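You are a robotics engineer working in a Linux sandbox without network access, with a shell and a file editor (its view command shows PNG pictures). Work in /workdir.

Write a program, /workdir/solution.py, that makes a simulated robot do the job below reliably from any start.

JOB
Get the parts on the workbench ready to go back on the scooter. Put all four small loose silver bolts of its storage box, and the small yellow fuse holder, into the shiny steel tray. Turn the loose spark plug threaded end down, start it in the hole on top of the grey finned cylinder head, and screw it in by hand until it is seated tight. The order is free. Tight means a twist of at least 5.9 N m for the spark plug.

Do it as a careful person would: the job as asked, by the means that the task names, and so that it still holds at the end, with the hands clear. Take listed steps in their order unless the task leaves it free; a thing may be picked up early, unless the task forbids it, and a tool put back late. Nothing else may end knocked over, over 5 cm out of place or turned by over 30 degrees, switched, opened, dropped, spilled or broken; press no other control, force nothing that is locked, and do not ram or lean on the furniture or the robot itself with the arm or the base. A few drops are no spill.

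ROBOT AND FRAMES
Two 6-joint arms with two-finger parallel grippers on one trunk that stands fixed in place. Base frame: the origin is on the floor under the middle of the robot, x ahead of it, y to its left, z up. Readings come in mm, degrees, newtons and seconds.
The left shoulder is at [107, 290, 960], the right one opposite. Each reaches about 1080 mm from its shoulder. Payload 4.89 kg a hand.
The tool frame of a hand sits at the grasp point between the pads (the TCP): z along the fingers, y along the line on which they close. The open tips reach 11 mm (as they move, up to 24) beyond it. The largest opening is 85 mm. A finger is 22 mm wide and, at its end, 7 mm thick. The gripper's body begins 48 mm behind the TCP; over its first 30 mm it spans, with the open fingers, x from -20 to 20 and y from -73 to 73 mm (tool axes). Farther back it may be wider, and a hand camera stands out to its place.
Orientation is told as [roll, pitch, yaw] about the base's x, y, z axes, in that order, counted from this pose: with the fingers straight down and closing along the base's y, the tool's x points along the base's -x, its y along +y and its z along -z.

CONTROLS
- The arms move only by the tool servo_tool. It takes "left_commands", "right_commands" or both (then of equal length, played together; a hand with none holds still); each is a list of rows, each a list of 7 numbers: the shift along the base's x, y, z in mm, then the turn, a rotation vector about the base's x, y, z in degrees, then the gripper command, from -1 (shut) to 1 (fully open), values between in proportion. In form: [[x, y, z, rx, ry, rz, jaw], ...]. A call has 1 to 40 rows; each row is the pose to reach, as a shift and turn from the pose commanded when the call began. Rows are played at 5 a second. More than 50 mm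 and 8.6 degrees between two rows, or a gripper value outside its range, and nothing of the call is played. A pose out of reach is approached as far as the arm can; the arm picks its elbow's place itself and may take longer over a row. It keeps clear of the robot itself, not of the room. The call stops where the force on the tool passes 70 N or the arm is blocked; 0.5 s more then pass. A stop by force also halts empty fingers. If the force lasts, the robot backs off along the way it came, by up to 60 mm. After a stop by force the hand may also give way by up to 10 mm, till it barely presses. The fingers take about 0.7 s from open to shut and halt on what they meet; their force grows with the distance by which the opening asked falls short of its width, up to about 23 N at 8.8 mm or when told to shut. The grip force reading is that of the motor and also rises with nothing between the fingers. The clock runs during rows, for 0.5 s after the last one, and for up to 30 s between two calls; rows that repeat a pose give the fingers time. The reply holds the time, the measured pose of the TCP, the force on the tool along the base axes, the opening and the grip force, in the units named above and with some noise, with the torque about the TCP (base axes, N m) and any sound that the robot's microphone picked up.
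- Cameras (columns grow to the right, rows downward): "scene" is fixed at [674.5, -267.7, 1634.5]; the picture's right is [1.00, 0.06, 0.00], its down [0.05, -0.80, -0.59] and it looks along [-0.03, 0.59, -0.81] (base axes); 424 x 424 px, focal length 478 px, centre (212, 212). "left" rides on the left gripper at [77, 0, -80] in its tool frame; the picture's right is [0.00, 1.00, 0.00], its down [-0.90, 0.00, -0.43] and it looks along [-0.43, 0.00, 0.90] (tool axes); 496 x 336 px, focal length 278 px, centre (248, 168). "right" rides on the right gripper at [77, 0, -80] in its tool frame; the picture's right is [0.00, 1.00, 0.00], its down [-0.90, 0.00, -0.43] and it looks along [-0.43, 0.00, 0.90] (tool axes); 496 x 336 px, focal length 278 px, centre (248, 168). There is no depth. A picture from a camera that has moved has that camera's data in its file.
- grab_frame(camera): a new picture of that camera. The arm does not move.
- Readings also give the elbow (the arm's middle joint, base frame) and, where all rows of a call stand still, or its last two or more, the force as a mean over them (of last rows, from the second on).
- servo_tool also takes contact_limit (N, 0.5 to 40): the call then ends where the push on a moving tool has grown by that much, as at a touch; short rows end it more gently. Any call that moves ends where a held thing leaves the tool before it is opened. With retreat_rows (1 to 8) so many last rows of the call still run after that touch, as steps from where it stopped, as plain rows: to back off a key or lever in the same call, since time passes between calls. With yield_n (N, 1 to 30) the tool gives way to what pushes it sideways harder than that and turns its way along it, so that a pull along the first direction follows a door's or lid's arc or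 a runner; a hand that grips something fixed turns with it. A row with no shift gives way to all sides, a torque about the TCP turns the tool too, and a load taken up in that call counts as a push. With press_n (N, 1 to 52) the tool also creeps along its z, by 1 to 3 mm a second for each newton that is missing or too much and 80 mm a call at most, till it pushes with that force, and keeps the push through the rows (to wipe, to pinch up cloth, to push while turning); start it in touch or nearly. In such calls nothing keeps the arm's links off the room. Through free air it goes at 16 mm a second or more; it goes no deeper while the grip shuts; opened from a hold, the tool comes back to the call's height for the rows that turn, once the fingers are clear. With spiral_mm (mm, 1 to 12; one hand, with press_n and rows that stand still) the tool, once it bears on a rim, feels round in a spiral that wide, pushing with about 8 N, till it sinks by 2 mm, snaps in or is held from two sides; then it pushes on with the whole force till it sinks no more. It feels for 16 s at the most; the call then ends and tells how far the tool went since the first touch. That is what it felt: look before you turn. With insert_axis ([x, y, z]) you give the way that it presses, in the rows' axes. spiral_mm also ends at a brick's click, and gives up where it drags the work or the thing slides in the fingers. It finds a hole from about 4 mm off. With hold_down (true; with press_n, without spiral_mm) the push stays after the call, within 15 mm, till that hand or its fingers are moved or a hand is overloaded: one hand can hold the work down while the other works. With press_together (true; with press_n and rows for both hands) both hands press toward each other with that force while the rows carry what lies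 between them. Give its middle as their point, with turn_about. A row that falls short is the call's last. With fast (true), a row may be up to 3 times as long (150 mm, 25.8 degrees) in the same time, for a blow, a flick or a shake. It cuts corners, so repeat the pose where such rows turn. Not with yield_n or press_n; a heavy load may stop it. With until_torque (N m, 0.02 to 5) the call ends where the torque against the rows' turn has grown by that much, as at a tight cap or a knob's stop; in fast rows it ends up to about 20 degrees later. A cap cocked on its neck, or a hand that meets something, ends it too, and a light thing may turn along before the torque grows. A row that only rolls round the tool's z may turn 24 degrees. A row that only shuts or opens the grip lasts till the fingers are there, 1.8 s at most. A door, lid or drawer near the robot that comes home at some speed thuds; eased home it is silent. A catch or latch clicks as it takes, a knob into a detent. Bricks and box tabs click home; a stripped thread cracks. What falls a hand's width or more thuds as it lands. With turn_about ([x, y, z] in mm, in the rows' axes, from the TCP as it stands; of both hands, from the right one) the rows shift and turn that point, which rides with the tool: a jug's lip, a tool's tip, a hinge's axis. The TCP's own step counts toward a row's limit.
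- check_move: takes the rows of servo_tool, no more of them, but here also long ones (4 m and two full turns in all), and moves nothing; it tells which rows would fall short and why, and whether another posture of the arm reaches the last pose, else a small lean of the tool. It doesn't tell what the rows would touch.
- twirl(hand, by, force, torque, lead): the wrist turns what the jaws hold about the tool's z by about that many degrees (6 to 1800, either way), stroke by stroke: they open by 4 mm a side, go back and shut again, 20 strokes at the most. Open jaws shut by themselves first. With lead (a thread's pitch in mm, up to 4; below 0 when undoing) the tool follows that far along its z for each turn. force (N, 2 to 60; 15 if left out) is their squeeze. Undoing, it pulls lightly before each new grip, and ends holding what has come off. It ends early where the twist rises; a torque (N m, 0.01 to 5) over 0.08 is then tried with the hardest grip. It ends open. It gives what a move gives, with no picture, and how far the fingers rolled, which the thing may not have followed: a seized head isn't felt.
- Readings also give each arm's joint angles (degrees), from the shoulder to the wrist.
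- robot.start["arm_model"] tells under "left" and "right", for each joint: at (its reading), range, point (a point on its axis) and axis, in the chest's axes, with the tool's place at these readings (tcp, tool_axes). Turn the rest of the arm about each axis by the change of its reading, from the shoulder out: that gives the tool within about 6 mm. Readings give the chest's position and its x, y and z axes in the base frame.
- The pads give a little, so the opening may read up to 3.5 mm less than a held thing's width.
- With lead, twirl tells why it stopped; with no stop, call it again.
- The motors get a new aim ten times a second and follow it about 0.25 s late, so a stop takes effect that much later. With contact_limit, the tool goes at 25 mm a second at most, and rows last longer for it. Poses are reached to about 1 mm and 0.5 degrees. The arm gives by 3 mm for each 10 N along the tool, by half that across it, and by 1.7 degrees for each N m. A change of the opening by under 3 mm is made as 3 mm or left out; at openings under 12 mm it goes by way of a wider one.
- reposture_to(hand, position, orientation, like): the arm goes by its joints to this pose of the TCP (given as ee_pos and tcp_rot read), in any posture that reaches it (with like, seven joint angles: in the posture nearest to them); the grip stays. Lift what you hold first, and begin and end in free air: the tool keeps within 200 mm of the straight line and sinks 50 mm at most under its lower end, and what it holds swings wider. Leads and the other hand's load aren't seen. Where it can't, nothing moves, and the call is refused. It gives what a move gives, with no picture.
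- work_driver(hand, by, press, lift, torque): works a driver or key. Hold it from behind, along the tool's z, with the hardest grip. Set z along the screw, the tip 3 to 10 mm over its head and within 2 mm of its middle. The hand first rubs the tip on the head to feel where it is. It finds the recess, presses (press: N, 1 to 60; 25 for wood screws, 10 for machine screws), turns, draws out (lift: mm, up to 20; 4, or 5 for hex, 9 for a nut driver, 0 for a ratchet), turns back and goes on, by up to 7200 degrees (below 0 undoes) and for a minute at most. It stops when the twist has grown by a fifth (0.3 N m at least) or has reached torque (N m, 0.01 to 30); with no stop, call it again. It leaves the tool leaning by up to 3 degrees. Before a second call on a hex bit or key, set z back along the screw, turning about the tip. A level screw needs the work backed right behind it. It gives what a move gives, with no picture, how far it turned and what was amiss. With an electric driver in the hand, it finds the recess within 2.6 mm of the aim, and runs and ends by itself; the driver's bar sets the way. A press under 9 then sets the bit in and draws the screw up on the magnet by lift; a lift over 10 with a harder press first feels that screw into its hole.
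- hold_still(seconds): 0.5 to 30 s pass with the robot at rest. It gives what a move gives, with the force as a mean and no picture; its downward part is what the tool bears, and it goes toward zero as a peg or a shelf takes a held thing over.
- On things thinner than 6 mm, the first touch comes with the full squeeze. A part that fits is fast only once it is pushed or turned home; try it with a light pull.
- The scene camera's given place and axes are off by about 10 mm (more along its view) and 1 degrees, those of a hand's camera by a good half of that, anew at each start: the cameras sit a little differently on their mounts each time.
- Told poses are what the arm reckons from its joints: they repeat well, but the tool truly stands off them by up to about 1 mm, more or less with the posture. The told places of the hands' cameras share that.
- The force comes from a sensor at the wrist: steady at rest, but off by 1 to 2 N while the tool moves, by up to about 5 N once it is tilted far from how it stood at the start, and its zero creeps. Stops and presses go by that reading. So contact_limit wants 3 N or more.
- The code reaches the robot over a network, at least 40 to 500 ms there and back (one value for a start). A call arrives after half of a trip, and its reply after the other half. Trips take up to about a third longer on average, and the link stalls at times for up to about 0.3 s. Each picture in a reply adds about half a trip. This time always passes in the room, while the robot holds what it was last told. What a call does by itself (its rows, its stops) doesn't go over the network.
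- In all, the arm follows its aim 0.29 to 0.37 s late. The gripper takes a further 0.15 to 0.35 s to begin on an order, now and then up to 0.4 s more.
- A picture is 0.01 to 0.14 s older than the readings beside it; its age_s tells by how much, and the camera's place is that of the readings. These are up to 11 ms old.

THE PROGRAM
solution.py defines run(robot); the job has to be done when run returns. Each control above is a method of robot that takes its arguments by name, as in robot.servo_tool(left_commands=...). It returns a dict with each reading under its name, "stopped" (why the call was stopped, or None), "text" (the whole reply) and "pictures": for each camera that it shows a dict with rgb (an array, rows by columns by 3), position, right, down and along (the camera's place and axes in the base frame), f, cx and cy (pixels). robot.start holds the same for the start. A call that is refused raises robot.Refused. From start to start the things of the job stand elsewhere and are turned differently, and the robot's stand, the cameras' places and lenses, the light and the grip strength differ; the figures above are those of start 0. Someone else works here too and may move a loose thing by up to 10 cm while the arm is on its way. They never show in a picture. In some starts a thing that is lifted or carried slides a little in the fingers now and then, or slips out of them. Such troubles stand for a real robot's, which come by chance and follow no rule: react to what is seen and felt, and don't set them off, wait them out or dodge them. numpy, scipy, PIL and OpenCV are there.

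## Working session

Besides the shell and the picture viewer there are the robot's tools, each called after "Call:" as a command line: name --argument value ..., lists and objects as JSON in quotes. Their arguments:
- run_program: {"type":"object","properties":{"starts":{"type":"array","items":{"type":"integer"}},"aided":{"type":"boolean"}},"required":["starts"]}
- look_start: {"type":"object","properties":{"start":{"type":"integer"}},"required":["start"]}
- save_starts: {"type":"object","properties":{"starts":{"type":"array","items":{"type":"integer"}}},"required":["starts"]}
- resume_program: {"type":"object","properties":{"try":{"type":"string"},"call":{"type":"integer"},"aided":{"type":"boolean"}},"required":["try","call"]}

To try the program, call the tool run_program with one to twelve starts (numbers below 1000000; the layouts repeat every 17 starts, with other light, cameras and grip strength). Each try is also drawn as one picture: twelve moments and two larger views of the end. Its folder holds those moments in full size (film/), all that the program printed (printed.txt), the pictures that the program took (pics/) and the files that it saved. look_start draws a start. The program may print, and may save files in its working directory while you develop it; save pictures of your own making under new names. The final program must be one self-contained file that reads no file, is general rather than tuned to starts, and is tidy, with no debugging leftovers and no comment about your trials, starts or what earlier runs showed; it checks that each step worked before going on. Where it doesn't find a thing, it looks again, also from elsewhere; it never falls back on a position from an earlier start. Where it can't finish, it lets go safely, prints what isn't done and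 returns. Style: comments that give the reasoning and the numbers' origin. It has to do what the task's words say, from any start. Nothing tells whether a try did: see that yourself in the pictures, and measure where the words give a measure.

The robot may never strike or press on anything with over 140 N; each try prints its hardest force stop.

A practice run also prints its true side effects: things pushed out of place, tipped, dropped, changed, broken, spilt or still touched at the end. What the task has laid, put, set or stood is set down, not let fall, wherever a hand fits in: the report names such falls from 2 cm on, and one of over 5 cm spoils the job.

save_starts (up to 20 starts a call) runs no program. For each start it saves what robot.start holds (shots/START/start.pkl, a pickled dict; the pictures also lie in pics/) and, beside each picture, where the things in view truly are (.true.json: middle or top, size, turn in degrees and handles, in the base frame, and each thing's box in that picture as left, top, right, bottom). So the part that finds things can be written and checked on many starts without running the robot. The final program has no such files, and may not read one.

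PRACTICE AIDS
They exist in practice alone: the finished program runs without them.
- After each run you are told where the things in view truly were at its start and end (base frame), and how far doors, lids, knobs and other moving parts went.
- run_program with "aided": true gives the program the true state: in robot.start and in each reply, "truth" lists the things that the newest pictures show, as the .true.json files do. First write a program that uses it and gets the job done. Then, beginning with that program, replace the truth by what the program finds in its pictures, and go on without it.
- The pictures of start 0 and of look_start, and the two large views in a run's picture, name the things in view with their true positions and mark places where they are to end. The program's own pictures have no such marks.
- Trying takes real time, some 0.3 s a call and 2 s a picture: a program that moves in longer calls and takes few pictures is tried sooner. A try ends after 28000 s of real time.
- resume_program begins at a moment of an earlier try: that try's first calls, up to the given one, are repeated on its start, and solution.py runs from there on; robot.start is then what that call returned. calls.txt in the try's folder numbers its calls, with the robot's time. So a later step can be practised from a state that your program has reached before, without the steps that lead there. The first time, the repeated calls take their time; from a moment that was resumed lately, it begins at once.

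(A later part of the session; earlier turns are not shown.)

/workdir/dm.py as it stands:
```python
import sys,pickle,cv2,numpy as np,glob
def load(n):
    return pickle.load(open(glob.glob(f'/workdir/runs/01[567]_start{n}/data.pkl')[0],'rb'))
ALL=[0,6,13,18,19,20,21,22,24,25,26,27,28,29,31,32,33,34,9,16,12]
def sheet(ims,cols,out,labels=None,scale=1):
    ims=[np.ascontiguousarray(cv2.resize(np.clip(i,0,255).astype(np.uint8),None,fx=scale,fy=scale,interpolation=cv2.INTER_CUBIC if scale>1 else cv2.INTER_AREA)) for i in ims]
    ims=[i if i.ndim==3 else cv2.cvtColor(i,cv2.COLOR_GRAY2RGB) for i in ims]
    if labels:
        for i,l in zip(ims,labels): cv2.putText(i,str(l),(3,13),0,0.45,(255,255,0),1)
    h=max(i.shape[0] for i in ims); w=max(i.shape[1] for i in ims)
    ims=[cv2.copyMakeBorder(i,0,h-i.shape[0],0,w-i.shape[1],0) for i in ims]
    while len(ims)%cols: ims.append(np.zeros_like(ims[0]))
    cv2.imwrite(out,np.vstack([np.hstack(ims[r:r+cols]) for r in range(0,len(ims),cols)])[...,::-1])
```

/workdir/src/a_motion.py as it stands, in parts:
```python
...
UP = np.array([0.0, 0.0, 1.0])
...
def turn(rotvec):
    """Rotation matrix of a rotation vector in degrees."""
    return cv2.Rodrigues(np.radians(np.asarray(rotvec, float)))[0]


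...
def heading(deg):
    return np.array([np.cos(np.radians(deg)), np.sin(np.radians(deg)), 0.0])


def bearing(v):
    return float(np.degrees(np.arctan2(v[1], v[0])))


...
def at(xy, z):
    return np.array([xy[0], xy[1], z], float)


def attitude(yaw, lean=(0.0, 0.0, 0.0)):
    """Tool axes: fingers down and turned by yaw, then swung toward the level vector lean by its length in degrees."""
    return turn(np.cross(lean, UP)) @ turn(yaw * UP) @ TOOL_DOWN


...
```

```bash
cd /workdir
cat > src/b_views.py <<'E'
from a_motion import *


class Patch:
    """A level rectangle of the world, drawn from above: its rows run along the base's y, its columns along x."""

    def __init__(self, middle, half, scale, yaw=0.0):
        self.middle, self.scale = np.asarray(middle, float), scale
        self.half = np.round(np.broadcast_to(half, 2) / scale).astype(int)
        self.size = tuple(int(n) for n in 2 * self.half + 1)
        self.axes = np.array([heading(yaw), heading(yaw + 90)]) * scale

    def point(self, pixel):
        return self.middle + (np.asarray(pixel, float) - self.half) @ self.axes

    def pixel(self, point):
        return (np.asarray(point, float) - self.middle) @ self.axes.T / self.scale ** 2 + self.half


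class View:
    """One picture of a hand camera. mount is that camera's error, shared by all its views: shift (mm) and turn (degrees)."""

    def __init__(self, picture, mount, opening):
        self.rgb = np.asarray(picture["rgb"], np.float32)
        self.told = np.array(picture["position"], float), np.array([picture[k] for k in ("right", "down", "along")], float).T
        self.K = np.array([[picture["f"], 0, picture["cx"] - 0.5], [0, picture["f"], picture["cy"] - 0.5], [0, 0, 1]])
        self.mount = mount
        # The own fingers hide the picture's foot: all but a gap as wide as the opening, with a margin for the mount's error.
        rows, columns = np.indices(self.rgb.shape[:2])
        rows, columns = (rows - self.K[1, 2]) / self.K[0, 0], np.abs(columns - self.K[0, 2]) / self.K[0, 0]
        self.clear = ((rows < np.interp(opening, [30, 85], [0.08, 0.2])) | (columns < opening / 280 - 0.04)).astype(np.uint8)

    def pose(self):
        position, axes = self.told
        return position + axes @ self.mount[:3], axes @ turn(self.mount[3:])

    def project(self, points):
        position, axes = self.pose()
        seen = (np.asarray(points, float) - position) @ axes @ self.K.T
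        return seen[..., :2] / np.maximum(seen[..., 2:], 1e-6)

    def rays(self, pixels):
        pixels = np.asarray(pixels, float)
        return np.concatenate([pixels, np.ones_like(pixels[..., :1])], -1) @ np.linalg.inv(self.K).T @ self.pose()[1].T

    def lift(self, pixels, z):
        """Where the pixels' rays meet the level z."""
        position, rays = self.pose()[0], self.rays(pixels)
        return position + rays * ((z - position[2]) / rays[..., 2])[..., None]

    def draw(self, patch, image=None, farthest=700.0):
        """The picture as if all in it lay on the patch, and where that holds anything."""
        position, axes = self.pose()
        plane = axes.T @ np.column_stack([*patch.axes, patch.point((0, 0)) - position])
        warp = lambda im, how: cv2.warpPerspective(im, self.K @ plane, patch.size, flags=how | cv2.WARP_INVERSE_MAP)
        depth = np.add.outer(plane[2, 1] * np.arange(patch.size[1]), plane[2, 0] * np.arange(patch.size[0])) + plane[2, 2]
        shown = (warp(self.clear, cv2.INTER_NEAREST) > 0) & (depth > 20) & (depth < farthest)
        return warp(self.rgb if image is None else image, cv2.INTER_LINEAR), ndimage.binary_erosion(shown)


def blur(image, sigma):
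    return cv2.GaussianBlur(np.asarray(image, np.float32), (0, 0), sigma)


def tones(rgb):
    """Brightness, warmth (red over blue) and greenness as logarithms, which light and shade change least."""
    r, g, b = np.moveaxis(np.log(np.maximum(rgb, 0) + 6), -1, 0)
    return (r + g + b) / 3, r - b, g - (r + b) / 2


def grain(view, patch):
    """The fine pattern of the bench top without the shadows, and where it is bare wood."""
    rgb, shown = view.draw(patch, farthest=520)
    light, warmth, _ = tones(rgb)
    wood = shown & (blur(warmth, 1.5) > 0.3)
    weight = wood.astype(np.float32)
    mean = lambda sigma: blur(light * weight, sigma) / (blur(weight, sigma) + 1e-3)
    return (mean(0.8) - mean(5)) * weight, wood


def calibrate(views, bench):
    """Finds the cameras' mount errors and the bench's height: with both right, all views put the wood's marks at one place."""
    mounts = list({id(v.mount): v.mount for v in views}.values())
    middle = np.mean([v.lift(v.K[:2, 2], bench) for v in views], axis=0)
    side = 17                                                   # half width of a matched square, in pixels of 1.2 mm
    for reach in (16, 4):
        patch = Patch(at(middle, bench), 520, 1.2)
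        grains = [grain(v, patch) for v in views]
        inner = [ndimage.minimum_filter(wood, 2 * side + 1, mode="constant") for _, wood in grains]
        matches = []
        for i, (pattern, _) in enumerate(grains):
            corners = cv2.goodFeaturesToTrack(pattern, 70, 0.01, 22, mask=inner[i].astype(np.uint8), blockSize=15)
            for j in range(len(views)):
                found = []
                for x, y in corners[:, 0].astype(int) if corners is not None and j != i else ():
                    wide = side + reach
                    around = grains[j][0][max(y - wide, 0):y + wide + 1, max(x - wide, 0):x + wide + 1]
                    if not inner[j][y, x] or around.shape != (2 * wide + 1,) * 2:
                        continue
                    fit = cv2.matchTemplate(around, pattern[y - side:y + side + 1, x - side:x + side + 1], cv2.TM_CCOEFF_NORMED)
                    v, u = np.unravel_index(fit.argmax(), fit.shape)
                    if fit[v, u] < 0.6 or min(u, v) < 1 or max(u, v) >= 2 * reach:
                        continue
                    # The peak's curvature gives its exact place and tells how sure that is: less so along the grain.
                    f = fit[v - 1:v + 2, u - 1:u + 2]
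                    mixed = (f[0, 2] + f[2, 0] - f[0, 0] - f[2, 2]) / 4
                    bend = np.array([[2 * f[1, 1] - f[1, 0] - f[1, 2], mixed], [mixed, 2 * f[1, 1] - f[0, 1] - f[2, 1]]], float)
                    if np.linalg.eigvalsh(bend)[0] > 0.002:
                        shift = np.array([u, v]) - reach + np.linalg.solve(bend, [f[1, 2] - f[1, 0], f[2, 1] - f[0, 1]]) / 2
                        found.append(((x, y), (x, y) + shift, np.linalg.cholesky(bend / (1.05 - f[1, 1]))))
                if found:
                    a, b, sure = map(np.array, zip(*found))
                    matches.append((views[i], views[i].project(patch.point(a)), views[j], views[j].project(patch.point(b)), sure))

        def misses(x):
            for k, mount in enumerate(mounts):
                mount[:] = x[6 * k:6 * k + 6]
            gaps = [np.einsum("ni,nij->nj", (va.lift(a, x[-1]) - vb.lift(b, x[-1]))[:, :2], sure).ravel()
                    for va, a, vb, b, sure in matches]
            # The mounts are told to be off by about 6 mm and 0.6 degrees.
            return np.concatenate(gaps + [0.1 * x[:-1] / np.tile([6, 6, 6, 0.6, 0.6, 0.6], len(mounts))])

        x = np.r_[np.concatenate(mounts), bench]
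        for scale in (2.0, 0.3) if reach > 4 else (0.2,):
            x = optimize.least_squares(misses, x, loss="cauchy", f_scale=scale, x_scale="jac", max_nfev=15).x
        bench, gaps = x[-1], np.abs(misses(x))
    return bench, int((gaps < 0.3).sum() // 2), len(gaps) // 2
E
cat > t_cal.py <<'E'
import sys,time; sys.path.insert(0,'src')
from dm import *; from b_views import *
np.set_printoptions(precision=2,suppress=True,linewidth=160)
out={}
for n in ALL:
    d=load(n); M={s:np.zeros(6) for s in('left','right')}
    V=[View(s['pic'],M[s['side']],s['width']) for s in d['shots'] if s['tag'] in('survey','calib')]
    t=time.time(); r=calibrate(V,800.); print(n,'%.2f'%r[0],r[1:],M['left'],M['right'],'%.1fs'%(time.time()-t),flush=True)
    out[n]=(r[0],M)
pickle.dump(out,open('cal.pkl','wb'))
E
python3 t_cal.py
```

```text
0 800.28 (1264, 1836) [ 2.52  3.44  7.57  0.47 -0.16 -0.23] [-0.27 -1.13  4.16 -0.56  0.07 -0.29] 8.8s
6 799.79 (1132, 2883) [ 2.26  4.27 -1.68  0.37  0.13 -0.29] [ -5.32  -0.27 -12.03  -0.06  -0.48  -0.08] 14.1s
13 799.89 (1442, 2607) [ -1.04  -4.37 -11.27  -0.17  -0.21  -0.45] [-0.02 -2.7   5.35 -0.95  0.05  0.5 ] 12.5s
18 799.55 (861, 1382) [-3.21 -2.4  -4.63 -0.02  0.08 -0.23] [-3.36 -6.6   1.36  0.07  0.05  0.32] 8.7s
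19 800.63 (1412, 2488) [-0.24  3.78  2.15 -0.02  0.07 -0.14] [-5.94 -5.51  1.1  -0.67 -0.05 -0.63] 14.0s
20 800.35 (1334, 2056) [-4.99 -2.47 -2.77  0.65 -0.66 -0.39] [ 1.68  5.77 -0.38 -0.02  0.16 -0.47] 11.4s
21 800.05 (961, 1495) [ 4.34 -0.26  3.05  0.17 -0.05 -0.06] [ -0.55 -10.86   0.86  -0.3   -0.21   0.55] 8.7s
22 799.83 (1930, 2967) [ 0.99  3.7   9.26  0.23 -0.27  0.73] [ 0.11 -5.19 -0.98  0.09 -0.28  0.39] 13.0s
24 799.79 (331, 629) [ -0.7    1.01 -14.53  -0.59   0.34   0.54] [ 1.83  2.82 11.4   0.09 -0.64 -0.02] 9.4s
25 799.80 (730, 1476) [-0.06 -1.46  4.84  0.17 -0.05 -0.55] [ 1.05 -5.36 -6.19  0.01 -0.33 -0.49] 11.9s
26 800.47 (2064, 3414) [-2.96  2.32  0.97  0.06  0.27  0.42] [-1.38 -1.99  7.47  0.16 -0.3   0.37] 13.3s
27 799.24 (496, 915) [ -5.28  -1.63 -18.46   0.03   0.5    0.25] [-0.05 -3.86  8.24  0.06 -0.41 -0.06] 11.3s
28 799.67 (1273, 2195) [ 2.55  0.98 -2.59  0.77  0.13 -0.94] [ 0.88  0.02 -3.16  0.15 -0.55 -0.44] 13.1s
29 800.07 (862, 1486) [-3.14  2.65 15.58 -0.14  0.64  0.22] [-2.75  3.77  4.03  0.42 -0.96  0.22] 8.9s
31 799.36 (1806, 3472) [-1.84  0.98 -0.24  0.19 -0.01 -0.24] [-4.12 -2.66  6.15 -0.04 -0.12  0.77] 14.5s
32 799.85 (1923, 2918) [ 2.13  3.26 -3.8   0.05 -0.35 -0.03] [-1.77  0.14 17.63 -0.44 -0.3  -0.19] 12.5s
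33 799.75 (1368, 1979) [-2.12  0.17 -6.73 -0.05  0.12  0.08] [-0.51  2.81 -6.95  0.32  0.24 -0.24] 12.2s
34 800.32 (729, 1174) [-0.51  4.33  0.3  -0.24  0.23 -0.35] [ 2.87  1.31 -1.81  0.05 -0.53  0.57] 7.6s
9 800.03 (696, 1073) [ 0.98 -0.57 17.06 -0.17 -0.07  0.15] [-0.41  3.9  -5.41  0.11  0.29 -0.38] 11.4s
16 800.55 (1021, 1964) [ 3.63  3.92 -5.46  0.11 -0.56  0.2 ] [ 3.84  2.59  7.81 -0.06 -0.14 -0.14] 12.9s
12 799.47 (1167, 2105) [ 0.36 -4.61 -3.15 -0.22  0.14 -0.35] [ -4.02  -0.92 -10.91   0.03   0.13  -0.21] 9.6s
```

```bash
cd /workdir && cat >> dm.py <<'E'
sys.path.insert(0,'/workdir/src')
np.set_printoptions(precision=2,suppress=True,linewidth=160)
def views(n,tags=None):
    from b_views import View
    d=load(n); bench,M=pickle.load(open('/workdir/cal.pkl','rb'))[n]
    V=[]
    for s in d['shots']:
        if tags is None or s['tag'] in tags:
            v=View(s['pic'],M[s['side']],s['width']); v.shot=s; V.append(v)
    return d,bench,V
def things(d,name): return [t for t in d['T'] if t['name']==name]
E
cat > t_mos.py <<'E'
from dm import *; from b_views import *
import warnings; warnings.simplefilter('ignore')
ims=[]
for n in map(int,sys.argv[1:]):
    d,bench,V=views(n,('survey','calib'))
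    P=Patch([600,50,bench+8],(450,550),1.5)
    S=[];W=[]
    for v in V:
        rgb,ok=v.draw(P,farthest=520); l,w,g=tones(rgb)
        S.append(np.where(ok[...,None],rgb,np.nan)); W.append(np.where(ok,w,np.nan))
    ims+= [np.nan_to_num(np.nanmedian(S,0))[::-1]]
    ims+= [np.nan_to_num(np.nanmedian(W,0))[::-1]*230]
sheet(ims[::2]+ims[1::2],len(ims)//2,'v/a.png')
E
python3 t_mos.py 0 24 27
```

```text
(no output)
```

View /workdir/v/a.png

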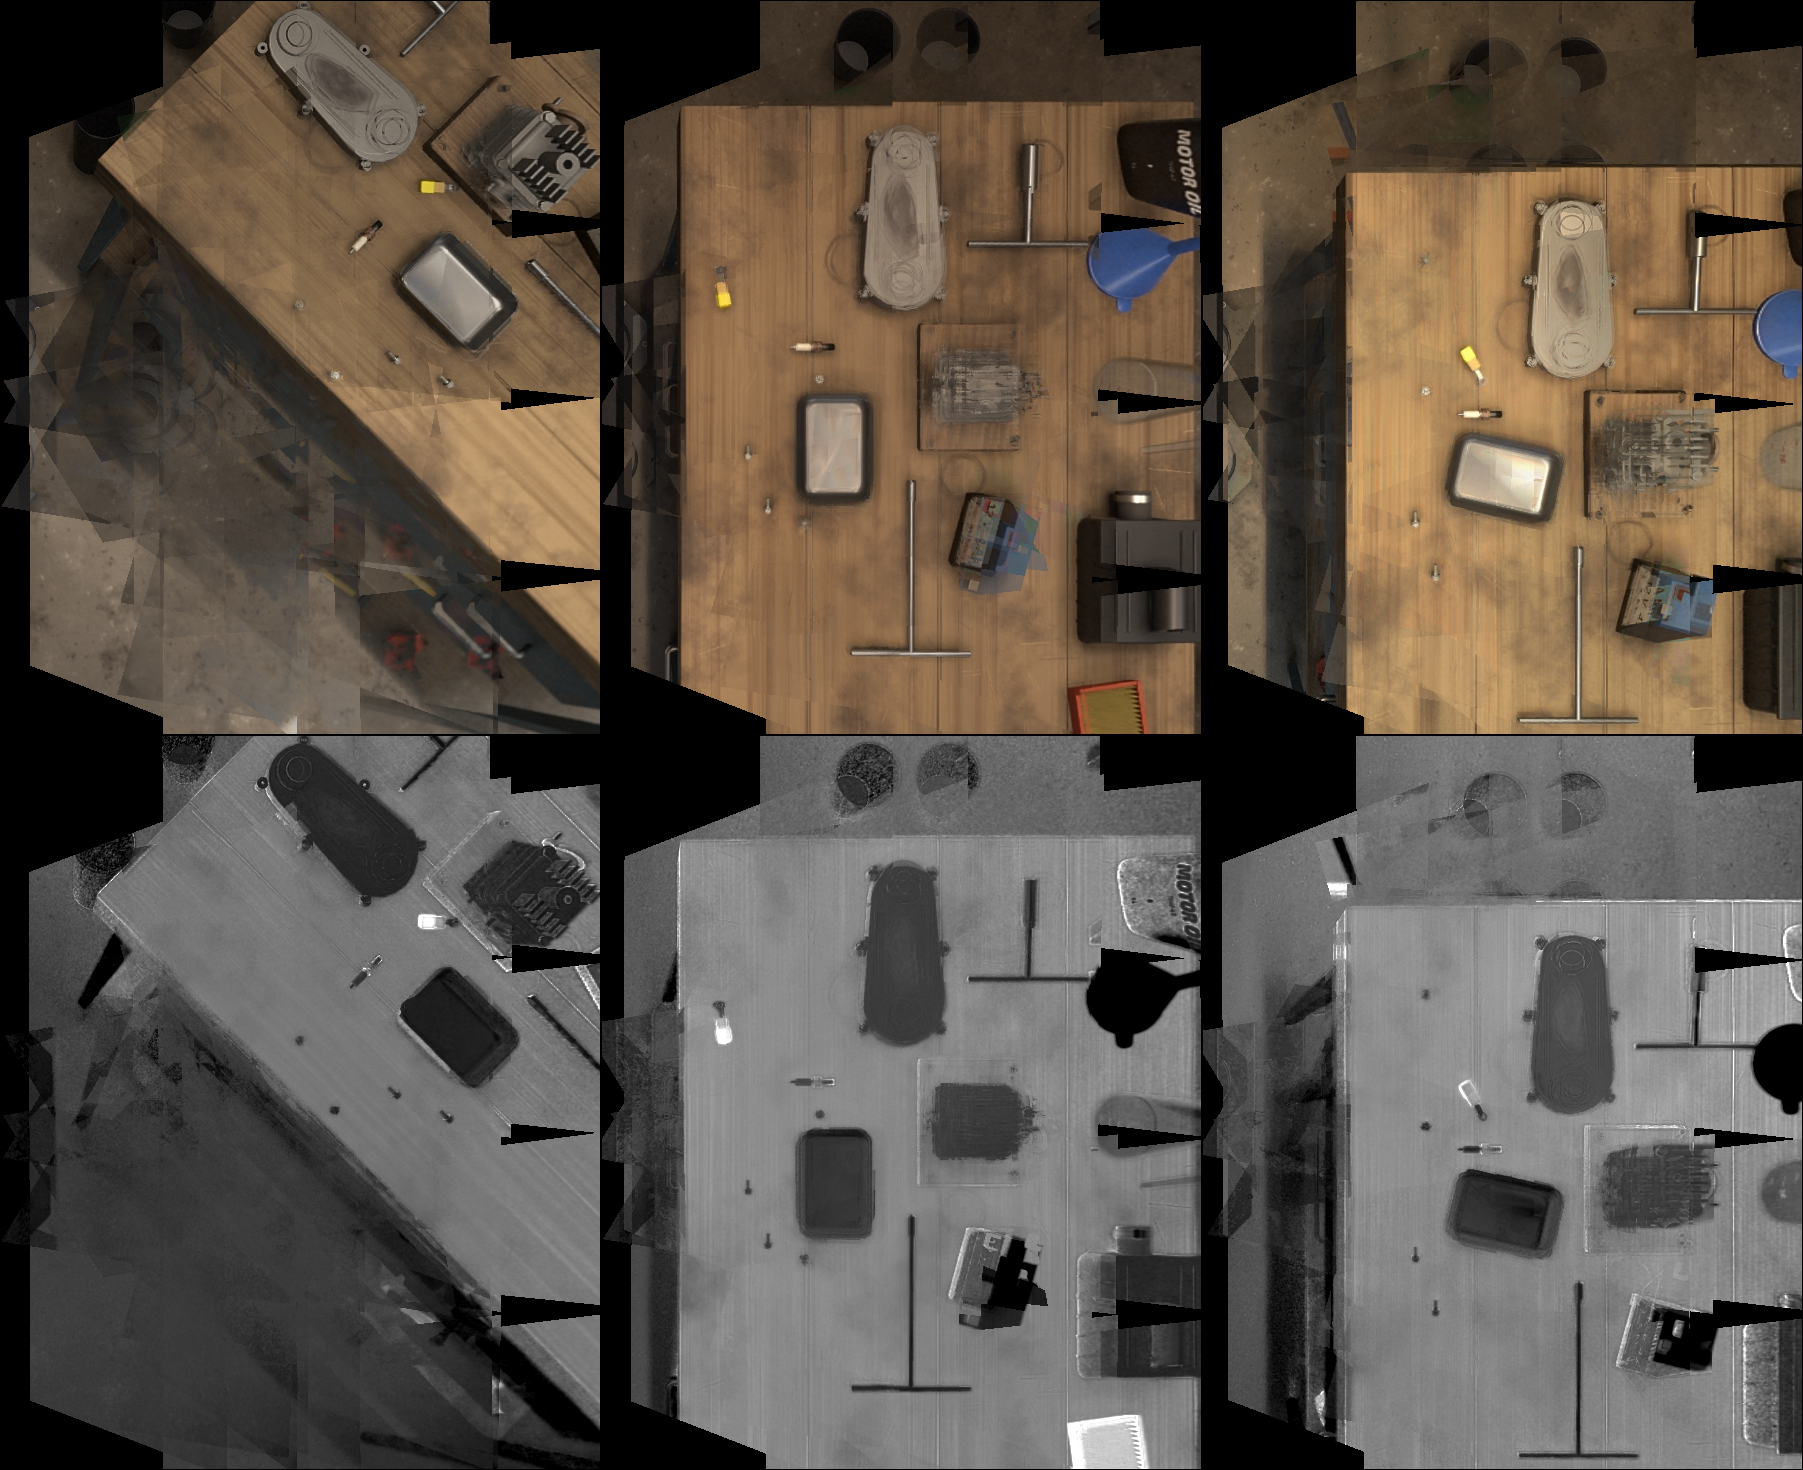

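```bash
cd /workdir && cat > t_b.py <<'E'
from dm import *; from b_views import *
ims=[];ims2=[];st=[]
for n in ALL:
    d,bench,V=views(n,('box bolt',))
    for k,v in enumerate(V):
        bs=[t for t in v.shot['truth'] if t['name']=='box bolt']
        if not bs: continue
        t=min(bs,key=lambda t:np.linalg.norm((np.array(t['centre'])-v.shot['p'])[:2]))
        P=Patch(t['centre'],26,0.5)
        rgb,ok=v.draw(P); l,w,g=tones(blur(rgb,1.5))
        r=np.hypot(*(np.indices(w.shape)-52))*0.5
        st.append((n,np.median(w[r<3]),np.median(w[(r>18)&(r<25)]),np.median(l[r<3]),np.median(l[(r>18)&(r<25)])))
        if k in(0,3,4,7): ims.append(rgb); ims2.append(w*230)
st=np.array(st)
for n in ALL:
    s=st[st[:,0]==n]; print(n,'bolt w',s[:,1].min().round(2),s[:,1].max().round(2),'wood w',s[:,2].min().round(2),s[:,2].max().round(2),'ratio max',(s[:,1]/s[:,2]).max().round(2),'light',s[:,4].min().round(2),s[:,4].max().round(2))
ims=ims[:80];ims2=ims2[:80]
rows=[]
for i in range(0,80,16): rows+=ims[i:i+16]+ims2[i:i+16]
sheet(rows,16,'v/a.png')
E
python3 t_b.py
```

```text
0 bolt w 0.18 0.31 wood w 0.45 0.51 ratio max 0.68 light 3.85 4.32
6 bolt w 0.26 0.51 wood w 0.49 0.54 ratio max 1.02 light 4.12 4.52
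13 bolt w 0.13 0.44 wood w 0.39 0.48 ratio max 1.07 light 4.21 4.61
18 bolt w 0.25 0.43 wood w 0.5 0.56 ratio max 0.87 light 4.28 4.62
19 bolt w 0.15 0.34 wood w 0.45 0.48 ratio max 0.72 light 4.5 4.77
20 bolt w 0.18 0.33 wood w 0.45 0.53 ratio max 0.65 light 4.23 4.55
21 bolt w 0.18 0.54 wood w 0.5 0.57 ratio max 1.03 light 4.24 4.71
22 bolt w 0.18 0.41 wood w 0.46 0.52 ratio max 0.84 light 4.22 4.58
24 bolt w 0.26 0.4 wood w 0.48 0.6 ratio max 0.8 light 4.05 4.47
25 bolt w 0.19 0.33 wood w 0.49 0.53 ratio max 0.69 light 4.48 4.67
26 bolt w 0.13 0.31 wood w 0.39 0.41 ratio max 0.79 light 4.1 4.45
27 bolt w 0.29 0.38 wood w 0.52 0.65 ratio max 0.69 light 4.54 4.75
28 bolt w 0.18 0.29 wood w 0.46 0.49 ratio max 0.63 light 4.16 4.66
29 bolt w 0.2 0.27 wood w 0.45 0.49 ratio max 0.59 light 4.24 4.37
31 bolt w 0.15 0.29 wood w 0.37 0.47 ratio max 0.73 light 4.37 4.59
32 bolt w 0.12 0.41 wood w 0.48 0.53 ratio max 0.8 light 4.22 4.58
33 bolt w 0.16 0.3 wood w 0.51 0.55 ratio max 0.58 light 4.48 4.72
34 bolt w 0.26 0.36 wood w 0.47 0.57 ratio max 0.76 light 4.33 4.78
9 bolt w 0.23 0.45 wood w 0.51 0.63 ratio max 0.8 light 3.95 4.44
16 bolt w 0.02 0.19 wood w 0.3 0.41 ratio max 0.59 light 4.56 4.92
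12 bolt w 0.06 0.2 wood w 0.41 0.44 ratio max 0.48 light 4.53 4.75
```

View /workdir/v/a.png

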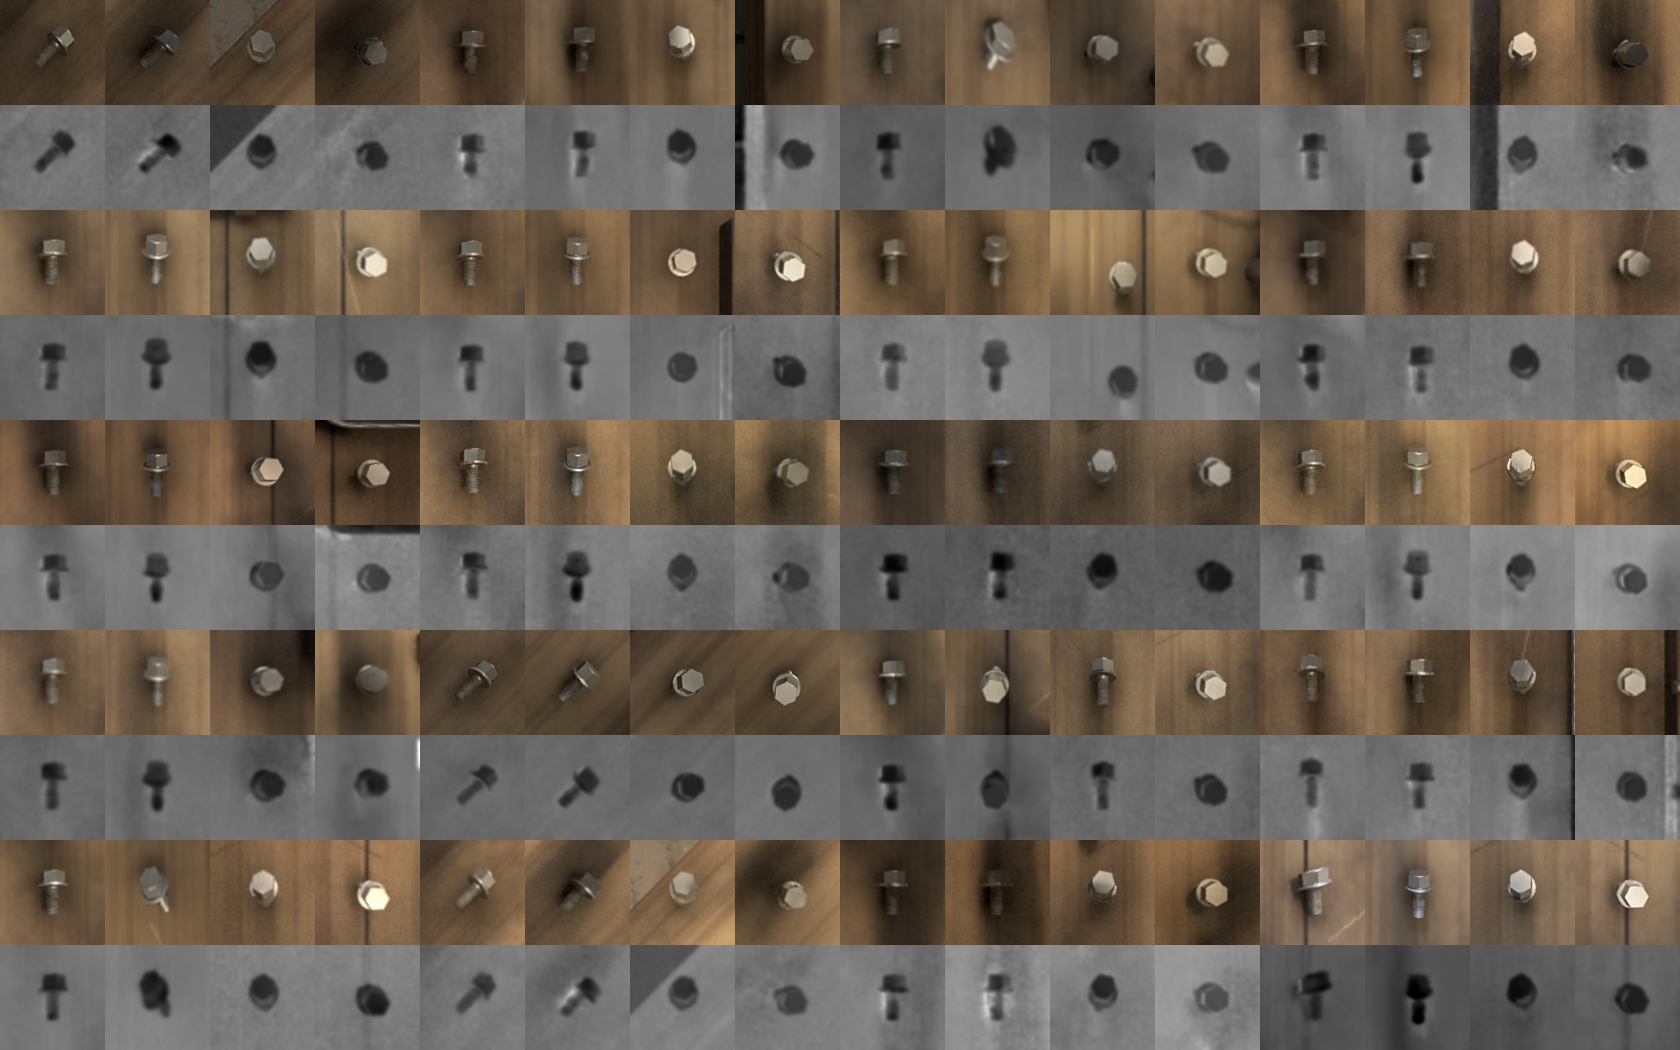

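```bash
cd /workdir && cat > t_b.py <<'E'
from dm import *; from b_views import *
rows=[]
for name,half,sc,z in (('spark plug',(45,22),0.5,808),('fuse holder',(45,22),0.5,808),('cylinder head',(22,22),0.25,898)):
  A=[];B=[];C=[]
  for n in (0,13,18,24,26,27,31,34,9,16):
    d,bench,V=views(n,(name,))
    v=V[n%2]; t=things(d,name)[-1]
    yaw=t['yaw']+(90 if name=='spark plug' else 0)
    P=Patch(at(t['centre'],z),half,sc,yaw)
    rgb,ok=v.draw(P); l,w,g=tones(blur(rgb,1))
    A.append(rgb);B.append((w-np.median(w)+0.5)*230);C.append((l-np.median(l))*90+128)
  rows+=A+B+C
h=max(r.shape[0] for r in rows)
out=[]
for i in range(0,len(rows),10):
    ims=[np.clip(r,0,255).astype(np.uint8) for r in rows[i:i+10]]
    ims=[x if x.ndim==3 else cv2.cvtColor(x,cv2.COLOR_GRAY2RGB) for x in ims]
    ims=[cv2.copyMakeBorder(x,0,0,0,182-x.shape[1],0) for x in ims]
    out.append(np.hstack(ims))
cv2.imwrite('v/a.png',np.vstack(out)[...,::-1])
E
python3 t_b.py
```

```text
(no output)
```

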